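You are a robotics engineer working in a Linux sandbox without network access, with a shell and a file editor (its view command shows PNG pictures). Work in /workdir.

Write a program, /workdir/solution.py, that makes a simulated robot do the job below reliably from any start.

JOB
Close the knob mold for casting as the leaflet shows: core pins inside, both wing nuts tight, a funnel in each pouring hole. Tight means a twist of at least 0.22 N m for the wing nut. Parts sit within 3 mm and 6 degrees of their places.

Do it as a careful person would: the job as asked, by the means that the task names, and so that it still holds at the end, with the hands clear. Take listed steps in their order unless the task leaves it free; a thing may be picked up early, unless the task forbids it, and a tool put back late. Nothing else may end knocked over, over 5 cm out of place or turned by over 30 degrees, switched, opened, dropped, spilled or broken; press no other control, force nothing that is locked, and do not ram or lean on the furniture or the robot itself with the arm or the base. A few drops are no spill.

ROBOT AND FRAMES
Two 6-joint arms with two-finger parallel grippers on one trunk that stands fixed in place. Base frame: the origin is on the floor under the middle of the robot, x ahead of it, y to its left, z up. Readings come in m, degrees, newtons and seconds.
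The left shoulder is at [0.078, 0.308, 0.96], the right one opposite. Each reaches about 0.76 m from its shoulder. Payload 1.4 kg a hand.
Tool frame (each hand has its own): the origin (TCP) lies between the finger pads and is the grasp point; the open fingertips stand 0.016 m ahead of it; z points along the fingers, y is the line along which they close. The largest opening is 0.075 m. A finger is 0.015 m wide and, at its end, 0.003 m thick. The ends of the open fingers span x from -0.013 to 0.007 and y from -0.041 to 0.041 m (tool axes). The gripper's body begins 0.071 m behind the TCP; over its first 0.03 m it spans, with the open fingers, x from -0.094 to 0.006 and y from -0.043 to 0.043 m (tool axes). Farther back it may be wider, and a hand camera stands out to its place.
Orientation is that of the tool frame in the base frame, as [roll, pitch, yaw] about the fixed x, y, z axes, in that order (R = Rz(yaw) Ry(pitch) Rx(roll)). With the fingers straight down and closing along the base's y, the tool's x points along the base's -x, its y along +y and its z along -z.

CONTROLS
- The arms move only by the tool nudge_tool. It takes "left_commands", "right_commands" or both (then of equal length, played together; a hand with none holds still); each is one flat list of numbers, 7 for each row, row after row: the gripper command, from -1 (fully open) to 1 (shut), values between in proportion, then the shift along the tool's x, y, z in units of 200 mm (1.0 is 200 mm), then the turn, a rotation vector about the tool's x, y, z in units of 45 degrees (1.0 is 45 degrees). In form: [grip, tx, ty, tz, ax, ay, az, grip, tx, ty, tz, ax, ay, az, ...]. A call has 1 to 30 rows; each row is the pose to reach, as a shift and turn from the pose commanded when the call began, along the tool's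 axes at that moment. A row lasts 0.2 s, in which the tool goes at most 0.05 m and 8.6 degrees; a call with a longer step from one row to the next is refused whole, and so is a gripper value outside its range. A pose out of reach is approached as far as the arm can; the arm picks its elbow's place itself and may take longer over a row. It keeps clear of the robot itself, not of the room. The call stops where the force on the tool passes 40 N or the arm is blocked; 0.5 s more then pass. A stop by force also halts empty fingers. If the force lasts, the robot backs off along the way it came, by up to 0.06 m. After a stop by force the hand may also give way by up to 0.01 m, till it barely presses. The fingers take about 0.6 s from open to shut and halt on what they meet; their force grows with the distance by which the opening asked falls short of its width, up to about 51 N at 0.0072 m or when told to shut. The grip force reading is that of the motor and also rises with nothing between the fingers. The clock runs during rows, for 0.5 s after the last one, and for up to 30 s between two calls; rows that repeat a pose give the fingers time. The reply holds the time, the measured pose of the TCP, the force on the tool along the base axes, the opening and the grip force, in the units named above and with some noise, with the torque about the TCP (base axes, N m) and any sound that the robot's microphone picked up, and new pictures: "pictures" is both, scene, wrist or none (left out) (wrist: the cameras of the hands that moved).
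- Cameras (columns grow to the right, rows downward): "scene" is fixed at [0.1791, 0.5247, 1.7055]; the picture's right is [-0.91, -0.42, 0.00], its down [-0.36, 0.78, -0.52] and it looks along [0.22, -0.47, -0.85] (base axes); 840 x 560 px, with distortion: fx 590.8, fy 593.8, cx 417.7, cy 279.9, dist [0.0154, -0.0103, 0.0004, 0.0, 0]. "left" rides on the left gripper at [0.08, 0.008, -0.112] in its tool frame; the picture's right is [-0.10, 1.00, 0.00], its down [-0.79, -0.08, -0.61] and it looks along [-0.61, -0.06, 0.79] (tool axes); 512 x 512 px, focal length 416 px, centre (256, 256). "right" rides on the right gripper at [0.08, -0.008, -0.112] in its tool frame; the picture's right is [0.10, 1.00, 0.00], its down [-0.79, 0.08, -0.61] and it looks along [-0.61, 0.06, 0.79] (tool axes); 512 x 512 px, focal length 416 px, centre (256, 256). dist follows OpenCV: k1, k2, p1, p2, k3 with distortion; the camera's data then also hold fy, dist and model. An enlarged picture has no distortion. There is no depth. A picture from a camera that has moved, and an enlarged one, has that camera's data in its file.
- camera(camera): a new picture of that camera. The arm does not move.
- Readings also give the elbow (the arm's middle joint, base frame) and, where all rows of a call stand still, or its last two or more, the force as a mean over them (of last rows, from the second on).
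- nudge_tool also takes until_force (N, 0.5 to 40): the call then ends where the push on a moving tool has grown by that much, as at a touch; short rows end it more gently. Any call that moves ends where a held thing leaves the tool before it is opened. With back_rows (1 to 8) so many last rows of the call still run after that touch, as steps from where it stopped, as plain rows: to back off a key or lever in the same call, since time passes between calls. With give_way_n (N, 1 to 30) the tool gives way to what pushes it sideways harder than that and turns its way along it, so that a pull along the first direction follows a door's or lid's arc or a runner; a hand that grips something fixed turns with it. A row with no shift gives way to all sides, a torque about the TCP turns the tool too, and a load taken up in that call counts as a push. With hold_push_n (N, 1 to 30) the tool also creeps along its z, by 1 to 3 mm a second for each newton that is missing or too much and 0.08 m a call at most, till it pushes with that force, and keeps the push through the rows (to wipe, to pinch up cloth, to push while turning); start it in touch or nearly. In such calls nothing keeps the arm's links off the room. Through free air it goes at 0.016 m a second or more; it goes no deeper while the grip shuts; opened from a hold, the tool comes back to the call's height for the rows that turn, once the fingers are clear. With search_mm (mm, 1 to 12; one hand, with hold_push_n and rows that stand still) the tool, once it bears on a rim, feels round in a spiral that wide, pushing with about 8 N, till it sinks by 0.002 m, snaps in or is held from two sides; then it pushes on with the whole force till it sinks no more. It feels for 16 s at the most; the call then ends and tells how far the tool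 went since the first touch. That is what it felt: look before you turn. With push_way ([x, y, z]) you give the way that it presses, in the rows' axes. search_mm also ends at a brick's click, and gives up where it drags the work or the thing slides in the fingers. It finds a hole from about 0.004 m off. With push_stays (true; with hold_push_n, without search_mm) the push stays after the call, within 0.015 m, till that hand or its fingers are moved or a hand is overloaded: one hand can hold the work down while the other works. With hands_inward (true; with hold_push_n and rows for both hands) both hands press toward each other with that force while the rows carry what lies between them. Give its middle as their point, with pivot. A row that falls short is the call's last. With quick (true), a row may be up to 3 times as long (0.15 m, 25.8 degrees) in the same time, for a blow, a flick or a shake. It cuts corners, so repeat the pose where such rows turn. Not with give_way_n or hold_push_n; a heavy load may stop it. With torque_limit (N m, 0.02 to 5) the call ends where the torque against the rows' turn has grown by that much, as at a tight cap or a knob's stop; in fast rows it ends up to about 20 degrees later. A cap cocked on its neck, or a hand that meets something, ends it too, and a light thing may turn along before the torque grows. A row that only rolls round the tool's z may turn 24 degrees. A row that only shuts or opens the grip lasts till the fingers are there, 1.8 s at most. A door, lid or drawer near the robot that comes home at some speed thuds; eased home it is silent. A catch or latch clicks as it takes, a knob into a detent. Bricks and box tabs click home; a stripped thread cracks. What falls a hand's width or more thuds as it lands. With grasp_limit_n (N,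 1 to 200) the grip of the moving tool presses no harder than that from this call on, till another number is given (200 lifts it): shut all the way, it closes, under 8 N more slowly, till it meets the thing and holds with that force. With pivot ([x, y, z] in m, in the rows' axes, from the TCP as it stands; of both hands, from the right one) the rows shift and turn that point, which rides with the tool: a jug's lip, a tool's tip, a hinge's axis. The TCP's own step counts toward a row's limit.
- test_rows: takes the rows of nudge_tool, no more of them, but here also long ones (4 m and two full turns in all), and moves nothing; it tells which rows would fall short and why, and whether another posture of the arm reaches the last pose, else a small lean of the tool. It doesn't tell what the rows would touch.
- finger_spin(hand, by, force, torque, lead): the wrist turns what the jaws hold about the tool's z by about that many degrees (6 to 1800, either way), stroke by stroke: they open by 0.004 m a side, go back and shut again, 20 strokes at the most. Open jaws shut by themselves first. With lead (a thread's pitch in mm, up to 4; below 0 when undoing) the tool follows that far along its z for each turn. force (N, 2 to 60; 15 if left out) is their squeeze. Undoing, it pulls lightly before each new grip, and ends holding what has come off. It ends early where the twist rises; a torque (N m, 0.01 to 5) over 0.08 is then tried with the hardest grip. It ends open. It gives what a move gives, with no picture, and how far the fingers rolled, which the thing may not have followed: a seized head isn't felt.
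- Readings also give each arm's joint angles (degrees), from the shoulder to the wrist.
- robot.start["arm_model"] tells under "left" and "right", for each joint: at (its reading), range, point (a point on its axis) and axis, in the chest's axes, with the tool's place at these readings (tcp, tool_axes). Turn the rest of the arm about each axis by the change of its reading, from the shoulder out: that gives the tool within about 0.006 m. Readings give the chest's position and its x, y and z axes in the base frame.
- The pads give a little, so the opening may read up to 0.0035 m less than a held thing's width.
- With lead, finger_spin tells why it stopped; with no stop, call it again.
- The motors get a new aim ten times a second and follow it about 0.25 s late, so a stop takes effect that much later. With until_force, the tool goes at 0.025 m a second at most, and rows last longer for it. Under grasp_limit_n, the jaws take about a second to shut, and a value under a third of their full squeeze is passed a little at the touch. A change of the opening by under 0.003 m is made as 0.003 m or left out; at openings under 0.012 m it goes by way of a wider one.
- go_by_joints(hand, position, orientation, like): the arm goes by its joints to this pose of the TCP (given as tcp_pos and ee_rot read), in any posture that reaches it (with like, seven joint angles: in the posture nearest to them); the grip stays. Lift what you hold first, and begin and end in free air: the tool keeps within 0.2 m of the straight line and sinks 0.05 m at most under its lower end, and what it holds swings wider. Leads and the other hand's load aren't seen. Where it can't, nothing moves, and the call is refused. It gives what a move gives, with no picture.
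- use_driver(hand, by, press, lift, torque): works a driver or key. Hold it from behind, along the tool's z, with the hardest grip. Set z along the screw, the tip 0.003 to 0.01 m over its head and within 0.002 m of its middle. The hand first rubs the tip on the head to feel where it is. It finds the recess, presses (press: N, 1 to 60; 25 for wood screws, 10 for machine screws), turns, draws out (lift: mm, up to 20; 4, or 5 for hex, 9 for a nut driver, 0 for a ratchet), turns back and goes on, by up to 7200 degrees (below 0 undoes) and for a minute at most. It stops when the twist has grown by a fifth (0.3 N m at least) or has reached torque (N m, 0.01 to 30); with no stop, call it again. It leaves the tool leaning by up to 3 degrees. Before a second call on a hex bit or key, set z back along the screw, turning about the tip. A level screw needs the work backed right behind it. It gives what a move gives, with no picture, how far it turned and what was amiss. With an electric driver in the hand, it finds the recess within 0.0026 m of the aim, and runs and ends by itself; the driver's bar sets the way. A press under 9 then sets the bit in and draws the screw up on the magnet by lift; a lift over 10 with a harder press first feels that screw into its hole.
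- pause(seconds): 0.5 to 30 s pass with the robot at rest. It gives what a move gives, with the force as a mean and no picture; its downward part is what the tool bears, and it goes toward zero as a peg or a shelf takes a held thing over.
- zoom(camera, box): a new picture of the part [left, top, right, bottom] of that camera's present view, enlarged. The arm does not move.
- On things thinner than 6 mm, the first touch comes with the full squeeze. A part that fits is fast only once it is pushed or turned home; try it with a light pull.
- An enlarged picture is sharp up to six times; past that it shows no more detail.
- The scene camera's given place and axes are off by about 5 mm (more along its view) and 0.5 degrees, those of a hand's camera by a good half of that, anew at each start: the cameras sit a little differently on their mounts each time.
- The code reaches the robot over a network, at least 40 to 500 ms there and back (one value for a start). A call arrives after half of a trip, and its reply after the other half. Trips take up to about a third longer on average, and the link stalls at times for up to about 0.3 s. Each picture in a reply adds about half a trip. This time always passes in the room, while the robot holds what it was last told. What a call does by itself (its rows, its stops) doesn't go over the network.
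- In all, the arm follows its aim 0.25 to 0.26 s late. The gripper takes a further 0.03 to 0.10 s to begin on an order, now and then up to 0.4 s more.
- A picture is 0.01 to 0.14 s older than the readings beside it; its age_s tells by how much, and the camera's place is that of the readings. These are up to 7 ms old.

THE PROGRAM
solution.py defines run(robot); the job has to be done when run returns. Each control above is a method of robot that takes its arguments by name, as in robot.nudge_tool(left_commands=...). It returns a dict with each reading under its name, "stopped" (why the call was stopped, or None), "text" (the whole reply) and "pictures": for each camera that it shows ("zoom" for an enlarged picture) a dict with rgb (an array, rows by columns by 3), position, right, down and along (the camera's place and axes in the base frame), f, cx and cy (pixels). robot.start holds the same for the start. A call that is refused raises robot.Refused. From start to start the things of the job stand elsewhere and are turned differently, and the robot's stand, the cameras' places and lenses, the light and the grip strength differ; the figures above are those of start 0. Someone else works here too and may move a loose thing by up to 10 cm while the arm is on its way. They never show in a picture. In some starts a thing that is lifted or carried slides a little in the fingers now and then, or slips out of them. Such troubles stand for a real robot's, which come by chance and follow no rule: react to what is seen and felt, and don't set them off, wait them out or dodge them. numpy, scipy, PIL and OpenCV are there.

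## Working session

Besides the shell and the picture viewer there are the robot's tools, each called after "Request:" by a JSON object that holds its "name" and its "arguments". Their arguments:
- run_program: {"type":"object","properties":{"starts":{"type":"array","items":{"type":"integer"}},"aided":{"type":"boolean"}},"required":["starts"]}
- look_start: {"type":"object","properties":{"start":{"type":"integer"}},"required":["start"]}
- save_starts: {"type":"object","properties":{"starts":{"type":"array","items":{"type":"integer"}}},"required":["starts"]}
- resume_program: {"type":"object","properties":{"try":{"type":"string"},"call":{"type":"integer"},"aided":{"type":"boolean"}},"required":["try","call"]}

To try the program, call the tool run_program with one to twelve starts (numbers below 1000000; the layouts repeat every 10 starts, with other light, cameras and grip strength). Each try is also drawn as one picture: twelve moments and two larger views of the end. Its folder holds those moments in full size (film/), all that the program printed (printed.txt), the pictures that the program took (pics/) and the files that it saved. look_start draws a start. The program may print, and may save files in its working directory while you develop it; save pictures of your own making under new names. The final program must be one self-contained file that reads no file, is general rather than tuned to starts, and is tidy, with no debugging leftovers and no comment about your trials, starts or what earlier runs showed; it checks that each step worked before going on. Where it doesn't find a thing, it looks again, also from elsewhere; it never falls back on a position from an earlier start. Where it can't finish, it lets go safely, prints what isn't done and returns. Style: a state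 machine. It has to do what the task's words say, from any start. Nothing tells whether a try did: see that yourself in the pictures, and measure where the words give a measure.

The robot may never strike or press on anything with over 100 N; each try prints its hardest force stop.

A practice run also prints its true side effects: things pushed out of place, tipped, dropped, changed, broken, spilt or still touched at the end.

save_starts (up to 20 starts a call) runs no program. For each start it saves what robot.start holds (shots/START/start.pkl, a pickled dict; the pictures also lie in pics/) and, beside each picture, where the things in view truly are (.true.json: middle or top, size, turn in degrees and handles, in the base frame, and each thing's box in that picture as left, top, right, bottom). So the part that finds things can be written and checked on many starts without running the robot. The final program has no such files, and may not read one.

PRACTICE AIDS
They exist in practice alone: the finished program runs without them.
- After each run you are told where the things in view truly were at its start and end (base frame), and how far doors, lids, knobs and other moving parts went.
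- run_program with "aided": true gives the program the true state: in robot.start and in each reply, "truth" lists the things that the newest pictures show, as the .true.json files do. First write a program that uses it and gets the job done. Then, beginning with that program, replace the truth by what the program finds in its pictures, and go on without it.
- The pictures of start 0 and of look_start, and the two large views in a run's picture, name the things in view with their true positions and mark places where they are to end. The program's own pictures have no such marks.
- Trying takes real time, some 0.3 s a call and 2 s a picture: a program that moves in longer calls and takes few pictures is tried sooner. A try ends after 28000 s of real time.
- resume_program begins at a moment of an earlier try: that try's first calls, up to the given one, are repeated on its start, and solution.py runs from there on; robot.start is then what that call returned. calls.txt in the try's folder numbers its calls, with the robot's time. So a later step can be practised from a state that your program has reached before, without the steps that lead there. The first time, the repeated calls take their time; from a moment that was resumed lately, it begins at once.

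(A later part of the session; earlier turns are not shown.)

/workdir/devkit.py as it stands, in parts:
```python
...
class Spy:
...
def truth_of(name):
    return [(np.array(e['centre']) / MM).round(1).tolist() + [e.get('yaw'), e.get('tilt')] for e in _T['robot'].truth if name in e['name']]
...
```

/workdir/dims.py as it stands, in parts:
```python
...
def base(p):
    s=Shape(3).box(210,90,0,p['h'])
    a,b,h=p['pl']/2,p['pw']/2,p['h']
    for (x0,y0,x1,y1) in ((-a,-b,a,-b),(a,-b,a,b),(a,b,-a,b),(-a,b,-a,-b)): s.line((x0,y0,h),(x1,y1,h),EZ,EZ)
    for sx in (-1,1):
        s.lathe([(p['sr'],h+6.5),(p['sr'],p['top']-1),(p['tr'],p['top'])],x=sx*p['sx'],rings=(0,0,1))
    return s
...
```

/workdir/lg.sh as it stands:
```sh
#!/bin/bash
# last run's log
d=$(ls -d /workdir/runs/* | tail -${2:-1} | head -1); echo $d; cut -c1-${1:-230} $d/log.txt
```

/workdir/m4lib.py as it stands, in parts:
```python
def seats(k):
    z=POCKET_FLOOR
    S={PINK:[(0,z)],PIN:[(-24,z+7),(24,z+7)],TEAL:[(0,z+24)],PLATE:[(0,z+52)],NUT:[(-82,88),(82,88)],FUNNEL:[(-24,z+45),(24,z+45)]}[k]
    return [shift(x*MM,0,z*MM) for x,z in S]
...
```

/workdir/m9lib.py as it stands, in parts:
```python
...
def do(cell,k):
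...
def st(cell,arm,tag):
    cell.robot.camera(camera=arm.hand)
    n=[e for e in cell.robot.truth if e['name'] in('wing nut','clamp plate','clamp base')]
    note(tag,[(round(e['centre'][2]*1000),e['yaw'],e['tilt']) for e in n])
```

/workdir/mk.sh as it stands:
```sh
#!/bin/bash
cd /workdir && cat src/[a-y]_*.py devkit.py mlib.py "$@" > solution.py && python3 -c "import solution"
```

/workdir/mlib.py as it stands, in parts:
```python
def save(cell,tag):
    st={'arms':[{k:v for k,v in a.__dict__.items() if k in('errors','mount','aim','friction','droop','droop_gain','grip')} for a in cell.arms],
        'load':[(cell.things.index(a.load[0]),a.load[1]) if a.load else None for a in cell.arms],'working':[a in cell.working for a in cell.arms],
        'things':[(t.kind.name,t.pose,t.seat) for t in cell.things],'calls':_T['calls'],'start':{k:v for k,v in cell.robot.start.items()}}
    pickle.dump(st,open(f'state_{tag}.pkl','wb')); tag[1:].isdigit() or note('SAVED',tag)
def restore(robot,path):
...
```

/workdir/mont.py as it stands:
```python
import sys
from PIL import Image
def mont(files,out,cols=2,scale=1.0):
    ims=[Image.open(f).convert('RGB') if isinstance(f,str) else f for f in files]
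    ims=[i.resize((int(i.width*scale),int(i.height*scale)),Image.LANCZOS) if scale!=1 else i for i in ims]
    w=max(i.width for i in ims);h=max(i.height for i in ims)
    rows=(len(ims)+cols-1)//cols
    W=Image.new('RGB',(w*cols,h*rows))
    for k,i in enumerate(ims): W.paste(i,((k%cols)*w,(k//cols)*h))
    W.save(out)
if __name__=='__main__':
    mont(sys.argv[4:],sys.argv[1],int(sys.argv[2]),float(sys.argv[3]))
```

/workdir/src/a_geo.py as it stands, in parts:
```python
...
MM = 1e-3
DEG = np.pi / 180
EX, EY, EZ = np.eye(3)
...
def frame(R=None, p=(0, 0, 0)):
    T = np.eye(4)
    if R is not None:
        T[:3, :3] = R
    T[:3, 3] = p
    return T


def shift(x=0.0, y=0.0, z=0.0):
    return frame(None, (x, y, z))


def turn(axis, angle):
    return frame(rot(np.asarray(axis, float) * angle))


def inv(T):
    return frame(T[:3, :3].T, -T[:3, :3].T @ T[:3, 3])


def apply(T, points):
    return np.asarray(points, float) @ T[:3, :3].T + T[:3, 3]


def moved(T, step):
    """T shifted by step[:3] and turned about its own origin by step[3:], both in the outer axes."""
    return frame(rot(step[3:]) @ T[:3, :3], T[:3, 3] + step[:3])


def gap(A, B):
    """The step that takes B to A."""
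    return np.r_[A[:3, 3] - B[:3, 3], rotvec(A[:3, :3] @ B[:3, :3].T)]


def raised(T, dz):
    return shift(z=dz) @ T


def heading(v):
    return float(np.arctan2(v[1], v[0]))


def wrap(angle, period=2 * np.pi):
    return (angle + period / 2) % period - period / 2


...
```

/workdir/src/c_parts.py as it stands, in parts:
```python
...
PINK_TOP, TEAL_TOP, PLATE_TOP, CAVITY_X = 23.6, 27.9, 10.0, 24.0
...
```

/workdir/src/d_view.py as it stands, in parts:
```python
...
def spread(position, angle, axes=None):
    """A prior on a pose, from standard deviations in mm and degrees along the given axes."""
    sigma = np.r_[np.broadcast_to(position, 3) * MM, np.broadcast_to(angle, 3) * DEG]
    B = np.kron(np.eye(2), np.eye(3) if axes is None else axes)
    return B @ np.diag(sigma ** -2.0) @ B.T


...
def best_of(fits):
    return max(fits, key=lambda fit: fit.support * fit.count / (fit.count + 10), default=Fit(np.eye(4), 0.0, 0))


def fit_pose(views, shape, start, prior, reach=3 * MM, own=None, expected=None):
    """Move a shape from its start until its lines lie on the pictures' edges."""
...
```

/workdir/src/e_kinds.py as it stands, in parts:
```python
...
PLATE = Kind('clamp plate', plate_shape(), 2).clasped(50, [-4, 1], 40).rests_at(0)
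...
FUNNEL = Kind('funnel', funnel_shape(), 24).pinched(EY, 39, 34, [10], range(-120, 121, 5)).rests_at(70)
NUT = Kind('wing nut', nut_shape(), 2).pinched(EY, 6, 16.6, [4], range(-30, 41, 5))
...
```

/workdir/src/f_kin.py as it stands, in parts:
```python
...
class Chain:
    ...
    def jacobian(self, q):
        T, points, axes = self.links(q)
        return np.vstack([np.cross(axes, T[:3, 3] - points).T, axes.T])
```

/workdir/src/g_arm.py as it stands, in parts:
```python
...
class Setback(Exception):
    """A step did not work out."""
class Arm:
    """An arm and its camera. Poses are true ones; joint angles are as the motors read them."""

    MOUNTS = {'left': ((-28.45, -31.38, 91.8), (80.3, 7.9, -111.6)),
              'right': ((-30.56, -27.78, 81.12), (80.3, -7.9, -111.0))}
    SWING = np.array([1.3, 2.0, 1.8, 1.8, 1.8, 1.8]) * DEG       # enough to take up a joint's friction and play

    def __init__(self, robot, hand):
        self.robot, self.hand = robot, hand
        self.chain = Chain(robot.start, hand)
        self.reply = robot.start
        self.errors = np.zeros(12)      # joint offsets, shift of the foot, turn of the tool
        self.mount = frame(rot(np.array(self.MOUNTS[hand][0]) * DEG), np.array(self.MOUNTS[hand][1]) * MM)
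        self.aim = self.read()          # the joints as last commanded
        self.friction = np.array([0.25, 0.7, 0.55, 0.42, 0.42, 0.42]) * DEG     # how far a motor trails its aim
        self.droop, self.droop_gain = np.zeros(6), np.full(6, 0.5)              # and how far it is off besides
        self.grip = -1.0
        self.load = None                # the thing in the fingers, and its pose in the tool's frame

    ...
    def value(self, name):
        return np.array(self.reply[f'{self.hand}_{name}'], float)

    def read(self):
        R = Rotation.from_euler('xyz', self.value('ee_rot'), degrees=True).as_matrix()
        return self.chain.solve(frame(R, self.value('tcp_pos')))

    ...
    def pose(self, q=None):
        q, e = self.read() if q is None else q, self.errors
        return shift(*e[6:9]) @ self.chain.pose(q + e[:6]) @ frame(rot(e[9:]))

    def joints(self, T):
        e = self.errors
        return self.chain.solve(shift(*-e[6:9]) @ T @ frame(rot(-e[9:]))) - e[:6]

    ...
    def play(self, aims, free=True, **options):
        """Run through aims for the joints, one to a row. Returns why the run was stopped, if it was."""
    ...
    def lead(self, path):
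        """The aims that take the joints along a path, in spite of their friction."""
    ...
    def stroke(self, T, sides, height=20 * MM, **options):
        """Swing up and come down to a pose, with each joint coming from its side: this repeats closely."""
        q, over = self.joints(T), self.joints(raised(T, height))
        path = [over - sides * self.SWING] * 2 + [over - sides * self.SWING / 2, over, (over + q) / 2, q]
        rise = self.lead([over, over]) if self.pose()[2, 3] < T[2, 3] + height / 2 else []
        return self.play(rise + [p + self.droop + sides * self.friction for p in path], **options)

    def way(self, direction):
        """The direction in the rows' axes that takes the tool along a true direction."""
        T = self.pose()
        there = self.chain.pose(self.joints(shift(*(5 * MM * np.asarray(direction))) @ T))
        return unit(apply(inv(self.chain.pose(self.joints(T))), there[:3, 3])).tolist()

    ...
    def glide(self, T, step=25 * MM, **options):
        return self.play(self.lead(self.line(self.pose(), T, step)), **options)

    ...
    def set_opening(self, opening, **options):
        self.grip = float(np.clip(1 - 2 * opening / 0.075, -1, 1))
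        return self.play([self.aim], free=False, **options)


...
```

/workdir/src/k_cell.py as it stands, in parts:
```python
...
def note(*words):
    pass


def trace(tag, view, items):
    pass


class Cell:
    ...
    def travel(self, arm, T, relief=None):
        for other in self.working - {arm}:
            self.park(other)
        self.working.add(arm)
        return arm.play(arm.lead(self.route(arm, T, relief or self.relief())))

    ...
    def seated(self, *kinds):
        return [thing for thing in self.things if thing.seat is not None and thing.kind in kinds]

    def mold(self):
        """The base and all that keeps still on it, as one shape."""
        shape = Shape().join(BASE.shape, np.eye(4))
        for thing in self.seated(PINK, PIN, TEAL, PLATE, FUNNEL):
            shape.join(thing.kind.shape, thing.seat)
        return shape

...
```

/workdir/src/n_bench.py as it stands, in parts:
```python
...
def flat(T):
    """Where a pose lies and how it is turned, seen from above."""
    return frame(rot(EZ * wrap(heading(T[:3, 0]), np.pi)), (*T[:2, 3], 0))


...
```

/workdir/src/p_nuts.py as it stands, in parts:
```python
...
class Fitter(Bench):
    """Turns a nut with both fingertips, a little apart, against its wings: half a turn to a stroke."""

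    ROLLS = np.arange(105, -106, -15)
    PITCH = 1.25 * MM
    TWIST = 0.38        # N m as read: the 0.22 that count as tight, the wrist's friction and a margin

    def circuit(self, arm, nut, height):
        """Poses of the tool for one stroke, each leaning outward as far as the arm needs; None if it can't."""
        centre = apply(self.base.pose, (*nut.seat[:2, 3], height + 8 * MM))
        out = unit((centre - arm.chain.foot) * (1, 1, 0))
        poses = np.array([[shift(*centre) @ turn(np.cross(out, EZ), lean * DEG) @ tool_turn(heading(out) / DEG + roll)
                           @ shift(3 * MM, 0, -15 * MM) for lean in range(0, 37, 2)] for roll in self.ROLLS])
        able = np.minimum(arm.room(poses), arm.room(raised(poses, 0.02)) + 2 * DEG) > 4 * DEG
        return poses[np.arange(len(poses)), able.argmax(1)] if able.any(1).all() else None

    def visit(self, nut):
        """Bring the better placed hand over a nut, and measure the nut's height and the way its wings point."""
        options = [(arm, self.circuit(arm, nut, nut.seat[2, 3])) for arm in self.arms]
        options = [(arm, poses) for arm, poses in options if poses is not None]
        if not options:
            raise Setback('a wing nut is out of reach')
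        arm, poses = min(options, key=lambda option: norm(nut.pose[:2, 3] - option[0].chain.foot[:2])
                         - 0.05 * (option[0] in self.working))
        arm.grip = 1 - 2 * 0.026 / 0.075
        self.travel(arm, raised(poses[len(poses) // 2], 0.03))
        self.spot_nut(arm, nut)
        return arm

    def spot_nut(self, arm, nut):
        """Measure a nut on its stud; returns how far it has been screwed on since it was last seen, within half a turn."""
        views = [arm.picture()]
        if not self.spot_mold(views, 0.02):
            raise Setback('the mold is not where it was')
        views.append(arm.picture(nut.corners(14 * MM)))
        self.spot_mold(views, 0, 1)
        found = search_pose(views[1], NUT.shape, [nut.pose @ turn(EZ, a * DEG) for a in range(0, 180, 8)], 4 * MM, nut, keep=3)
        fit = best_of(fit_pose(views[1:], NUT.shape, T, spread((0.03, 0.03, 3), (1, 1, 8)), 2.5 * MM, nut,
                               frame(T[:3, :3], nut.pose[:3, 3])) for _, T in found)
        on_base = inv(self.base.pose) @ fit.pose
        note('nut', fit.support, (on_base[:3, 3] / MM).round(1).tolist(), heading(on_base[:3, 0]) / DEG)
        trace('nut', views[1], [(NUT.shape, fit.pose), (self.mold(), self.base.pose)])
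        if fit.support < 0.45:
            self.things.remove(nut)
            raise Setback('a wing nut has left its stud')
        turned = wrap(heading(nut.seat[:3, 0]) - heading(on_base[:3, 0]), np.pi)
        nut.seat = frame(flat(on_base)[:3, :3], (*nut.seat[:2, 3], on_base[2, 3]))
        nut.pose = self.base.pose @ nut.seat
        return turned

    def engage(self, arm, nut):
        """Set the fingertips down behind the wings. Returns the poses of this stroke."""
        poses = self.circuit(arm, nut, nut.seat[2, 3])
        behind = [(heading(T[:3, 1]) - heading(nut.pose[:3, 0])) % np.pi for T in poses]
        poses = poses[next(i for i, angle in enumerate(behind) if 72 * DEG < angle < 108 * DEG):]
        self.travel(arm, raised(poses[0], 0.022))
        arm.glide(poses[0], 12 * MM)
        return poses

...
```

```bash
cd /workdir && python3 - <<'EOF'
s=open('src/g_arm.py').read()
s=s.replace('''    def __init__(self, robot, hand):
        self.robot, self.hand = robot, hand''','''    STIFFNESS = np.array([80, 80, 80, 10, 10, 10])               # N m to the radian

    def __init__(self, robot, hand):
        self.robot, self.hand = robot, hand''').replace("friction and play\n\n    STIFF","friction and play\n    STIFF")
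s=s.replace('''    def way(self, direction):''','''    def bear(self, T, force):
        """Go to a pose and push down there with a force."""
        q = self.joints(T)
        return self.play([self.lead([q])[0] - force * self.chain.jacobian(q)[2] / self.STIFFNESS], free=False)

    def way(self, direction):''')
open('src/g_arm.py','w').write(s)
s=open('src/p_nuts.py').read()
a=s.index('    def engage'); 
s=s[:a]+'''    def engage(self, arm, nut, height):
        """Set the fingertips down behind the wings. Returns the poses of this stroke."""
        poses = self.circuit(arm, nut, height)
        behind = [(heading(T[:3, 1]) - heading(nut.pose[:3, 0])) % np.pi for T in poses]
        poses = poses[next(i for i, angle in enumerate(behind) if 68 * DEG < angle < 112 * DEG):]
        self.travel(arm, raised(poses[0], nut.seat[2, 3] + 0.03 - height))
        arm.glide(poses[0], 12 * MM)
        return poses

    def run_down(self, arm, nut, strokes):
        """Turn a free-running nut by so many strokes."""
        height = nut.seat[2, 3] + 8 * MM
        poses = self.engage(arm, nut, height)
        for count in range(1, strokes + 1):
            stopped = arm.play(arm.lead(arm.joints(poses[1:])), free=False, quick=True, torque_limit=0.2)
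            note('stroke', count, arm.value('wrist_torque').tolist(), stopped)
            if stopped or count == strokes:
                break
            last, poses = poses[-1], self.circuit(arm, nut, height - count * self.PITCH / 2)
            back = [last @ turn(EZ, -15 * DEG), *raised(poses[-2::-2], 0.023), raised(poses[0], 0.023)]
            arm.play(arm.lead(arm.joints(np.array(back))), quick=True)
            arm.glide(poses[0], 12 * MM)
        self.disengage(arm)

    def tighten(self, arm, nut):
        """One stroke in small steps, with the fingertips bearing on the plate: that closes the mold and keeps it
        from sliding. Tells whether the nut came to withstand the twist."""
        poses = self.engage(arm, nut, PLATE.seats[0][2, 3] + (PLATE_TOP + 3) * MM)
        arm.set_opening(0.021)
        path = [moved(a, gap(b, a) * i / 6) for a, b in zip(poses, poses[1:]) for i in range(6)]
        twists, at, log = [], 0, []
        while at < len(path):
            arm.bear(path[at], 12)
            twists.append(arm.value('wrist_torque')[2])
            log.append('%.2f/%.0f/%.0f' % (twists[-1], arm.value('finger_force'), arm.value('ft_force')[2]))
            gained = twists[-1] - np.median(twists[1:4] or twists)
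            if gained > self.TWIST or np.sum(np.array(twists) > self.TWIST) > 8:
                break
            at += 3 if gained < 0.1 else 1
        note('twists', *log, gap(arm.pose(), path[min(at, len(path) - 1)]))
        self.disengage(arm)
        return gained > self.TWIST

    @staticmethod
    def disengage(arm):
        """Take the fingers off the wings and lift them clear."""
        eased = arm.pose() @ turn(EZ, -18 * DEG)
        for _ in range(3):
            if not arm.play(arm.lead(arm.joints(np.array([eased, raised(eased, 0.015), raised(eased, 0.035)]))), free=False):
                break
'''
s=s.replace("height + 8 * MM))","height))").replace("self.circuit(arm, nut, nut.seat[2, 3])) for arm","self.circuit(arm, nut, nut.seat[2, 3] + 8 * MM)) for arm")
s=s.replace("TWIST = 0.38        # N m as read: the 0.22 that count as tight, the wrist's friction and a margin","TWIST = 0.4         # N m over the friction of wrist and fingertips; 0.22 counts as tight")
s=s.replace('"""Poses of the tool for one stroke, each','"""Poses for one stroke with the fingertips at a height, each')
open('src/p_nuts.py','w').write(s)
EOF
cat > m10.py <<'EOF'
Job=Fitter
def tighten_all(cell):
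    nuts=cell.seated(NUT)[::-1]; held=False
    for n in range(16):
        nut=nuts[n%2]; arm=cell.visit(nut)
        ok=cell.tighten(arm,nut); turned=cell.spot_nut(arm,nut); st(cell,arm,'st'); note(arm.hand,'ok',ok,'turned',turned/DEG,truth_of('base'))
        if held and ok and abs(turned)<8*DEG: break
        held=ok
    save(cell,'tight')
def run(robot):
    robot=Spy(robot); cell=restore(robot,'/workdir/runs/029_start27/state_down.pkl')
    tighten_all(cell)
    do(cell,FUNNEL)
EOF
./mk.sh m9lib.py m10.py
```

```text
(no output)
```

Request:
{"name": "resume_program", "arguments": {"try": "029_start27", "call": 341, "aided": true}}

```text
start 27: the program crashed; ended at 767 s after 39 calls; force stops 0; side effects: none; picture: runs/035_start27/film.png
truly, at the start (base frame, m): pink mold half middle [0.245, 0.315, 0.765], turned 51.0 degrees; teal mold half middle [0.507, 0.372, 0.765], turned -13.0 degrees; clamp plate middle [0.485, -0.105, 0.766], turned -90.0 degrees; core pin middle [0.417, 0.311, 0.766], turned -25.0 degrees; small funnel middle [0.387, -0.221, 0.773], turned -106.0 degrees; core pin middle [0.242, 0.13, 0.766], turned -57.0 degrees; small funnel middle [0.216, 0.028, 0.762], turned 160.0 degrees; wing nut middle [0.304, -0.131, 0.759], turned -162.0 degrees; wing nut middle [0.271, 0.084, 0.759], turned -11.0 degrees; clamp base middle [0.375, 0.085, 0.795], turned -90.0 degrees; mold project board middle [0.385, 0.085, 0.755], turned -90.0 degrees; mold leaflet middle [0.691, -0.016, 0.873], turned -82.0 degrees; green t-shirt middle [0.565, -0.424, 0.775], its own corners (two of the hem, then the upper outer ends) [[0.522, -0.424, 0.745], [0.565, -0.44, 0.745], [0.614, -0.504, 0.745], [0.554, -0.318, 0.747]],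 the middle of its top edge [0.616, -0.399, 0.745], 20% lying open
truly, at the end (base frame, m): pink mold half middle [0.376, 0.085, 0.78], turned -91.0 degrees; teal mold half middle [0.376, 0.085, 0.804], turned -91.0 degrees; clamp plate middle [0.375, 0.085, 0.823], turned -90.0 degrees; small funnel middle [0.387, -0.221, 0.773], turned -106.0 degrees; core pin middle [0.376, 0.061, 0.789], turned -93.0 degrees; small funnel middle [0.216, 0.028, 0.762], turned 160.0 degrees; wing nut middle [0.376, 0.167, 0.841], turned 96.0 degrees; wing nut middle [0.374, 0.003, 0.841], turned 76.0 degrees; clamp base middle [0.375, 0.085, 0.795], turned -91.0 degrees; mold project board middle [0.385, 0.085, 0.755], turned -90.0 degrees; mold leaflet middle [0.691, -0.016, 0.873], turned -82.0 degrees; green t-shirt middle [0.565, -0.424, 0.775], its own corners (two of the hem, then the upper outer ends) [[0.522, -0.424, 0.745], [0.565, -0.44, 0.745], [0.614, -0.504, 0.745], [0.554, -0.318, 0.747]], the middle of its top edge [0.616, -0.399, 0.745], 20% lying open; shirt basket middle [0.57, -0.42, 0.765], turned -90.0 degrees
Traceback (most recent call last):
  File "solution.py", line 1868, in run
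    tighten_all(cell)
    ~~~~~~~~~~~^^^^^^
  File "solution.py", line 1862, in tighten_all
    ok=cell.tighten(arm,nut); turned=cell.spot_nut(arm,nut); st(cell,arm,'st'); note(arm.hand,'ok',ok,'turned',turned/DEG,truth_of('base'))
                                     ~~~~~~~~~~~~~^^^^^^^^^
  File "solution.py", line 1715, in spot_nut
    raise Setback('a wing nut has left its stud')
<run_path>.Setback: a wing nut has left its stud
```

```bash
cd /workdir && ./lg.sh 500 | grep -v -E ' mold |left the tool'
```

```text
/workdir/runs/035_start27
[344 724s] nut 0.729 [82.7, 0.8, 78.6] 166
[377 764s] twists -0.03/0/8 0.05/0/11 0.07/2/11 0.14/2/11 0.06/1/12 0.09/1/9 0.10/3/11 0.11/3/10 0.14/4/9 0.10/2/10 0.01/0/3 0.08/1/12 0.13/1/7 0.07/1/8 0.14/1/9 0.11/0/9 0.07/1/8 0.10/0/12 0.08/0/10 0.11/0/12 0.14/0/12 0.15/0/11 0.09/0/11 0.19/0/10 0.15/0/11 0.16/0/10 0.19/1/10 0.18/1/10 0.16/1/9 0.13/1/11 [3.5 10.8 -5.2 1.5 -0.1 6.7]
[380 766s] nut 0.386 [82.7, 0.8, 76.6] -5.52
```

```bash
cd /workdir && python3 mont.py v/a.png 4 0.62 runs/035_start27/t0344* runs/035_start27/t0380* runs/031_start27/t0428* runs/034_start27/t0546*
```

```text
(no output)
```

View /workdir/v/a.png

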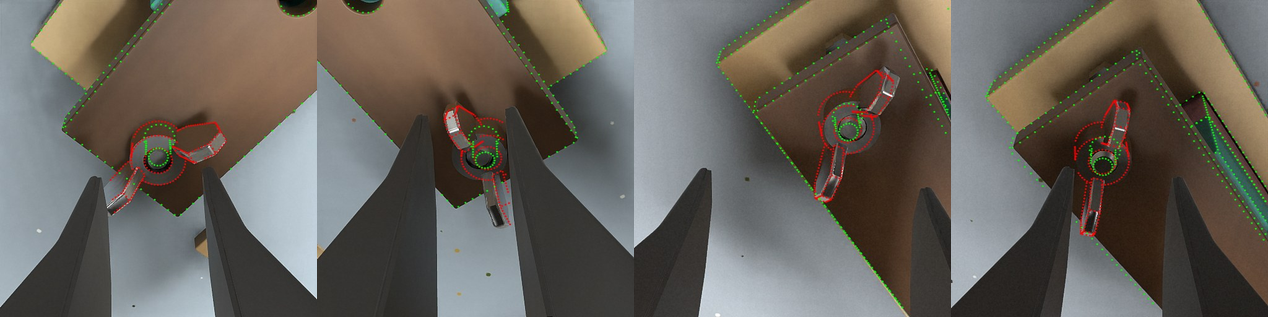

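```bash
cd /workdir && python3 - <<'EOF'
s=open('src/p_nuts.py').read()
s=s.replace('''        twists, at, log = [], 0, []
        while at < len(path):
            arm.bear(path[at], 12)
''','''        twists, at, drag, log = [], 0, 0.0, []
        while at < len(path):
            arm.bear(path[at] @ shift(-drag), 11)
            drag = np.clip(drag + 0.6 * apply(inv(path[at]) @ arm.pose(), (0, 0, 0.015))[0], -0.012, 0.012)
''')
s=s.replace("log.append('%.2f/%.0f/%.0f' % (twists[-1], arm.value('finger_force'), arm.value('ft_force')[2]))","log.append('%.2f/%.0f/%.0f/%.0f' % (twists[-1], arm.value('finger_force'), arm.value('ft_force')[2], drag / MM))")
a=s.index("        fit = best_of(fit_pose(views[1:], NUT"); b=s.index("        nut.pose = self.base.pose @ nut.seat\n        return turned")
s=s[:a]+'''        fit = best_of(fit_pose(views[1:], NUT.shape, T, spread((1, 1, 1), (1, 1, 8)), 2.5 * MM, nut) for _, T in found)
        on_base = inv(self.base.pose) @ fit.pose
        ray = on_base[:3, 3] - apply(inv(self.base.pose), views[1].pose[:3, 3])
        height = on_base[2, 3] + ray[2] * np.dot(nut.seat[:2, 3] - on_base[:2, 3], ray[:2]) / max(ray[:2] @ ray[:2], 1e-3)
        note('nut', fit.support, (on_base[:3, 3] / MM).round(1).tolist(), height / MM, heading(on_base[:3, 0]) / DEG)
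        trace('nut', views[1], [(NUT.shape, fit.pose), (self.mold(), self.base.pose)])
        if fit.support < 0.45:
            self.things.remove(nut)
            raise Setback('a wing nut has left its stud')
        turned = wrap(heading(nut.seat[:3, 0]) - heading(on_base[:3, 0]), np.pi)
        nut.seat = frame(flat(on_base)[:3, :3], (*nut.seat[:2, 3], np.clip(height, self.LOWEST, NUT.seats[0][2, 3])))
'''+s[b:]
s=s.replace("    PITCH = 1.25 * MM\n","    PITCH = 1.25 * MM\n    LOWEST = PLATE.seats[0][2, 3] + PLATE_TOP * MM\n").replace("PLATE.seats[0][2, 3] + (PLATE_TOP + 3) * MM","self.LOWEST + 3 * MM")
open('src/p_nuts.py','w').write(s)
EOF
./mk.sh m9lib.py m10.py
```

```text
(no output)
```

Request:
{"name": "resume_program", "arguments": {"try": "029_start27", "call": 341, "aided": true}}

```text
start 27: the program crashed; ended at 1165 s after 365 calls; force stops 0; side effects: none; picture: runs/036_start27/film.png
truly, at the start (base frame, m): pink mold half middle [0.245, 0.315, 0.765], turned 51.0 degrees; teal mold half middle [0.507, 0.372, 0.765], turned -13.0 degrees; clamp plate middle [0.485, -0.105, 0.766], turned -90.0 degrees; core pin middle [0.417, 0.311, 0.766], turned -25.0 degrees; small funnel middle [0.387, -0.221, 0.773], turned -106.0 degrees; core pin middle [0.242, 0.13, 0.766], turned -57.0 degrees; small funnel middle [0.216, 0.028, 0.762], turned 160.0 degrees; wing nut middle [0.304, -0.131, 0.759], turned -162.0 degrees; wing nut middle [0.271, 0.084, 0.759], turned -11.0 degrees; clamp base middle [0.375, 0.085, 0.795], turned -90.0 degrees; mold project board middle [0.385, 0.085, 0.755], turned -90.0 degrees; mold leaflet middle [0.691, -0.016, 0.873], turned -82.0 degrees; green t-shirt middle [0.565, -0.424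, 0.775], its own corners (two of the hem, then the upper outer ends) [[0.522, -0.424, 0.745], [0.565, -0.44, 0.745], [0.614, -0.504, 0.745], [0.554, -0.318, 0.747]], the middle of its top edge [0.616, -0.399, 0.745], 20% lying open
truly, at the end (base frame, m): pink mold half middle [0.395, 0.089, 0.78], turned -110.0 degrees; teal mold half middle [0.395, 0.09, 0.804], turned -110.0 degrees; clamp plate middle [0.396, 0.09, 0.823], turned -111.0 degrees; small funnel middle [0.386, -0.22, 0.773], turned -106.0 degrees; small funnel middle [0.216, 0.028, 0.762], turned 160.0 degrees; wing nut middle [0.424, 0.166, 0.839], turned 82.0 degrees; wing nut middle [0.367, 0.012, 0.839], turned -122.0 degrees; clamp base middle [0.395, 0.089, 0.795], turned -110.0 degrees; mold project board middle [0.384, 0.086, 0.755], turned -90.0 degrees; mold leaflet middle [0.691, -0.016, 0.873], turned -82.0 degrees; green t-shirt middle [0.565, -0.424, 0.775], its own corners (two of the hem, then the upper outer ends) [[0.522, -0.424, 0.745], [0.565, -0.44, 0.745], [0.614, -0.504, 0.745], [0.554, -0.318, 0.747]], the middle of its top edge [0.616, -0.399, 0.745], 20% lying open; shirt basket middle [0.57, -0.42, 0.765], turned -90.0 degrees
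Traceback (most recent call last):
  File "solution.py", line 1871, in run
    tighten_all(cell)
    ~~~~~~~~~~~^^^^^^
  File "solution.py", line 1865, in tighten_all
    ok=cell.tighten(arm,nut); turned=cell.spot_nut(arm,nut); st(cell,arm,'st'); note(arm.hand,'ok',ok,'turned',turned/DEG,truth_of('base'))
                                     ~~~~~~~~~~~~~^^^^^^^^^
  File "solution.py", line 1705, in spot_nut
    raise Setback('the mold is not where it was')
<run_path>.Setback: the mold is not where it was
```

```bash
cd /workdir && ./lg.sh 500 | grep -v -E ' mold |left the tool'
```

```text
/workdir/runs/036_start27
[344 724s] nut 0.816 [82.5, -0.0, 79.7] 78.4 -14.9
[375 762s] twists -0.07/0/9/-1 0.05/0/11/-2 0.16/1/11/-3 0.09/1/11/-3 0.06/1/10/-3 0.14/1/10/-3 0.12/0/10/-2 0.09/2/9/-0 0.14/2/9/1 0.09/3/9/3 0.03/2/10/4 0.14/3/10/5 0.14/2/8/7 -0.01/0/1/8 0.11/1/11/10 0.08/2/6/11 0.11/2/7/12 0.16/1/8/12 0.08/2/9/12 0.14/1/10/12 0.11/1/11/12 0.04/1/9/12 0.10/1/9/12 0.09/0/10/12 0.10/0/10/12 0.12/0/8/12 0.13/0/9/12 0.14/0/9/12 [0.2 6.1 -4.7 1.7 -1.2 6.8]
[378 764s] nut 0.806 [79.5, 0.9, 79.5] 74.7 157
[379 764s] st [(823, -91.0, 0), (841, 96.0, 0), (840, 65.0, 0), (795, -91.0, 0)]
[379 764s] left ok False turned 8.37 [[375.0, 85.0, 795.0, -91.0, 0]]
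[382 773s] nut 0.776 [-84.0, -0.3, 78.0] 72.9 7.22
[413 810s] twists 0.04/0/4/-3 0.08/0/9/-5 0.14/1/10/-7 0.10/2/3/-9 0.12/2/8/-11 0.10/1/8/-12 0.09/3/3/-12 0.10/1/7/-12 0.09/2/3/-12 0.15/2/6/-12 0.10/2/2/-12 0.10/1/7/-12 0.10/2/3/-12 0.09/1/6/-12 0.12/2/3/-12 0.11/2/2/-12 0.11/2/4/-12 0.12/2/3/-12 0.11/2/6/-12 0.15/2/8/-12 0.12/2/8/-12 0.11/2/5/-12 0.09/1/5/-12 0.08/1/6/-10 0.11/1/6/-9 0.14/0/7/-7 0.08/0/7/-5 0.11/1/6/-3 [-2.3 5.7 -5.6 -0.5 1.2 5.5]
[416 812s] nut 0.759 [-81.9, -0.2, 76.2] 76.4 176
[417 812s] st [(823, -91.0, 0), (840, -94.0, 0), (840, 65.0, 0), (795, -91.0, 0)]
[417 812s] left ok False turned 11.7 [[375.0, 86.0, 795.0, -91.0, 0]]
[420 818s] nut 0.79 [82.5, -0.3, 78.3] 76.7 -25.1
[453 858s] twists -0.05/0/10/-1 0.11/0/9/-1 0.06/0/10/-2 0.07/1/10/-2 0.08/0/9/-2 0.07/0/11/-1 0.03/0/12/-1 0.10/1/10/0 0.06/1/10/1 0.07/2/10/1 0.13/2/9/1 0.13/2/7/1 0.11/1/11/1 0.07/2/9/1 0.17/1/11/2 0.14/2/5/3 0.11/2/8/3 0.16/2/8/4 0.15/2/9/4 0.13/2/8/5 0.13/1/9/5 0.14/1/10/6 0.13/1/9/6 0.12/1/9/7 0.15/1/8/8 0.05/2/9/9 0.15/0/8/10 0.12/0/10/11 0.17/1/8/12 0.07/0/8/12 [-1.6 2.5 -3.3 1.2 -1.2 1.4]
[456 860s] nut 0.707 [80.7, 1.0, 76.9] 73.7 -26.6
[457 860s] st [(823, -91.0, 0), (840, -94.0, 0), (840, -118.0, 0), (795, -91.0, 0)]
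[457 860s] left ok False turned 1.46 [[375.0, 86.0, 795.0, -91.0, 0]]
[460 867s] nut 0.755 [-83.1, 0.4, 76.9] 74.5 -2.59
[491 905s] twists 0.01/1/6/-2 0.08/1/7/-4 0.03/0/10/-6 0.16/0/8/-7 0.07/2/5/-9 0.17/1/8/-10 0.05/1/12/-12 0.14/2/7/-12 0.10/1/8/-12 0.14/1/4/-12 0.09/2/7/-12 0.08/3/4/-12 0.07/3/6/-12 0.10/2/4/-12 0.13/2/5/-12 0.10/2/4/-12 0.10/2/3/-12 0.13/2/6/-12 0.14/2/5/-12 0.11/2/7/-12 0.11/3/6/-12 0.06/3/8/-12 0.10/3/6/-12 0.06/4/6/-12 0.08/5/7/-12 0.10/4/9/-12 0.15/5/8/-12 0.12/5/8/-12 [-3.2 -2.6 -5.1 -3.5 2.8 5.5]
[495 908s] nut 0.698 [-82.4, 0.9, 77.0] 75.8 5.74
[496 908s] st [(823, -91.0, 0), (839, 96.0, 0), (840, -117.0, 0), (795, -91.0, 0)]
[496 908s] left ok False turned -8.33 [[374.0, 86.0, 795.0, -91.0, 0]]
[499 915s] nut 0.889 [81.7, 0.2, 78.0] 75.8 -27.7
[534 958s] twists 0.03/0/10/-1 0.00/0/11/-2 0.05/1/11/-2 0.10/1/10/-2 0.09/2/12/-3 0.14/0/16/-3 0.06/0/7/-4 0.02/1/10/-4 0.08/1/8/-4 0.10/0/15/-4 0.04/1/8/-4 0.13/2/7/-4 0.08/2/10/-4 0.11/0/7/-3 0.14/1/6/-3 0.11/2/6/-3 0.14/1/12/-3 0.20/1/6/-3 0.14/1/6/-3 0.16/1/8/-3 0.16/0/8/-3 0.12/1/10/-3 0.13/2/10/-3 0.13/0/11/-3 0.12/0/8/-2 0.12/0/10/-1 0.15/1/9/0 0.17/1/9/2 0.15/1/8/3 0.19/0/8/5 0.11/1/9/6 0.14/0/7/8 [0.3 3.5 -4.5 0.9 -0.2 1.6]
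[537 959s] nut 0.75 [80.9, 0.6, 77.3] 75.1 -25.4
[538 959s] st [(823, -91.0, 0), (839, 96.0, 0), (839, 64.0, 0), (795, -91.0, 0)]
[538 959s] left ok False turned -2.36 [[374.0, 86.0, 795.0, -91.0, 0]]
[541 966s] nut 0.832 [-82.6, 0.6, 77.1] 75.3 -173
[572 1004s] twists 0.04/1/8/-2 0.13/1/10/-2 0.08/1/10/-3 0.05/2/9/-4 0.07/1/7/-5 0.08/2/9/-7 0.08/1/9/-8 0.07/2/6/-10 0.08/2/8/-11 0.09/1/7/-12 0.09/1/11/-12 0.10/2/4/-12 0.11/2/8/-12 0.15/1/5/-12 0.12/2/5/-12 0.12/2/4/-12 0.11/2/6/-11 0.13/2/11/-11 0.16/2/6/-10 0.10/1/8/-10 0.09/1/8/-9 0.14/1/6/-7 0.09/0/6/-5 0.09/0/7/-2 0.05/0/8/1 0.08/1/6/4 0.06/0/6/6 0.15/0/4/9 [-0.9 5. -3.7 1.6 -0.1 6.7]
[575 1006s] nut 0.765 [-82.7, 0.4, 78.3] 76.6 179
[576 1006s] st [(823, -91.0, 0), (839, -92.0, 0), (839, 64.0, 0), (795, -91.0, 0)]
[576 1006s] left ok False turned 7.38 [[374.0, 86.0, 795.0, -91.0, 0]]
[579 1012s] nut 0.839 [82.2, 0.1, 77.9] 76.4 154
[620 1060s] twists -0.03/0/8/-1 0.02/0/9/-2 0.04/0/8/-3 0.08/1/10/-4 0.14/2/10/-6 0.05/2/8/-8 0.04/1/10/-10 0.07/1/5/-11 0.14/1/11/-12 0.17/2/9/-12 0.06/2/7/-12 0.07/1/9/-12 0.12/2/9/-12 0.16/2/9/-12 0.17/1/9/-12 0.11/1/4/-12 0.07/2/12/-12 0.12/2/9/-12 0.13/1/9/-12 0.09/2/7/-12 0.14/2/8/-12 0.12/2/8/-12 0.15/1/8/-12 0.13/1/8/-12 0.15/2/11/-12 0.15/2/7/-12 0.17/1/9/-12 0.10/2/9/-12 0.12/3/9/-12 0.16/4/9/-12 0.10/5/9/-12 0.06/5/11/-12 0.17/6/10/-12 0.10/5/10/-12 0.18/7/9/-12 0.19/6/9/-12 0.11/7/10
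[624 1064s] nut 0.788 [82.1, 1.0, 77.1] 76 -11.3
[625 1064s] st [(823, -91.0, 0), (839, -92.0, 0), (839, -103.0, 0), (795, -91.0, 0)]
[625 1064s] left ok False turned -14.9 [[374.0, 86.0, 795.0, -91.0, 0]]
[628 1072s] nut 0.767 [-82.4, -0.0, 76.9] 74.2 0.287
[679 1129s] twists -0.02/0/10/-2 0.07/0/7/-3 0.11/0/9/-4 0.07/2/8/-5 0.14/3/9/-7 0.08/0/13/-8 0.09/3/3/-10 0.21/5/7/-11 0.12/5/4/-12 0.16/3/10/-12 0.20/6/3/-12 0.20/6/3/-12 0.04/5/9/-12 0.20/6/6/-12 0.18/6/5/-12 0.20/8/3/-12 0.22/8/3/-12 0.21/8/3/-12 0.20/9/3/-12 0.17/8/3/-12 0.11/9/4/-12 0.20/10/3/-12 0.22/10/2/-12 0.24/11/2/-12 0.30/11/2/-12 0.32/12/2/-12 0.31/11/4/-12 0.23/12/4/-12 0.23/11/7/-12 0.18/11/10/-12 0.21/10/6/-12 0.20/10/5/-12 0.23/10/6/-12 0.21/10/8/-12 0.14/10/7/-12 0.12/11/7/-12
[683 1132s] nut 0.796 [-82.3, -0.4, 77.7] 77.5 11.5
[684 1132s] st [(823, -92.0, 0), (839, 100.0, 0), (839, -103.0, 0), (795, -92.0, 0)]
[684 1132s] left ok True turned -11.2 [[372.0, 87.0, 795.0, -92.0, 0]]
[687 1139s] nut 0.842 [82.2, -0.0, 77.9] 76.2 -12
[703 1162s] twists -0.07/1/4/-1 0.12/2/12/-1 0.20/5/8/-2 0.39/10/10/-1 0.41/12/4/-1 0.54/16/10/-1 0.54/17/7/-1 0.52/23/5/-1 0.52/24/12/-2 0.47/23/7/-2 0.52/23/8/-3 0.57/22/8/-4 0.50/22/9/-5 [-1.5 9.7 -5.6 2.1 0.5 3.3]
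```

```bash
cd /workdir; ls; wc -l src/*.py; cat mk.sh
```

```text
dbg.pkl
dev.py
devkit.py
dims.py
fitdims.py
lay.py
layouts.pkl
lg.sh
lgs.sh
m1.py
m10.py
m2.py
m3.py
m4.py
m4lib.py
m5.py
m6.py
m6lib.py
m7.py
m8.py
m9.py
m9lib.py
main.py
mk.sh
mlib.py
mont.py
pics
plot.py
pnp.pkl
pnp.py
probe.py
replay.py
rp
runs
shots
solution.py
src
start0
t.py
tplan.py
v
   92 src/a_geo.py
  150 src/b_shape.py
  134 src/c_parts.py
  207 src/d_view.py
   83 src/e_kinds.py
   81 src/f_kin.py
  206 src/g_arm.py
   86 src/h_room.py
  100 src/i_plan.py
  258 src/k_cell.py
  269 src/n_bench.py
  107 src/p_nuts.py
 1773 total
#!/bin/bash
cd /workdir && cat src/[a-y]_*.py devkit.py mlib.py "$@" > solution.py && python3 -c "import solution"
```

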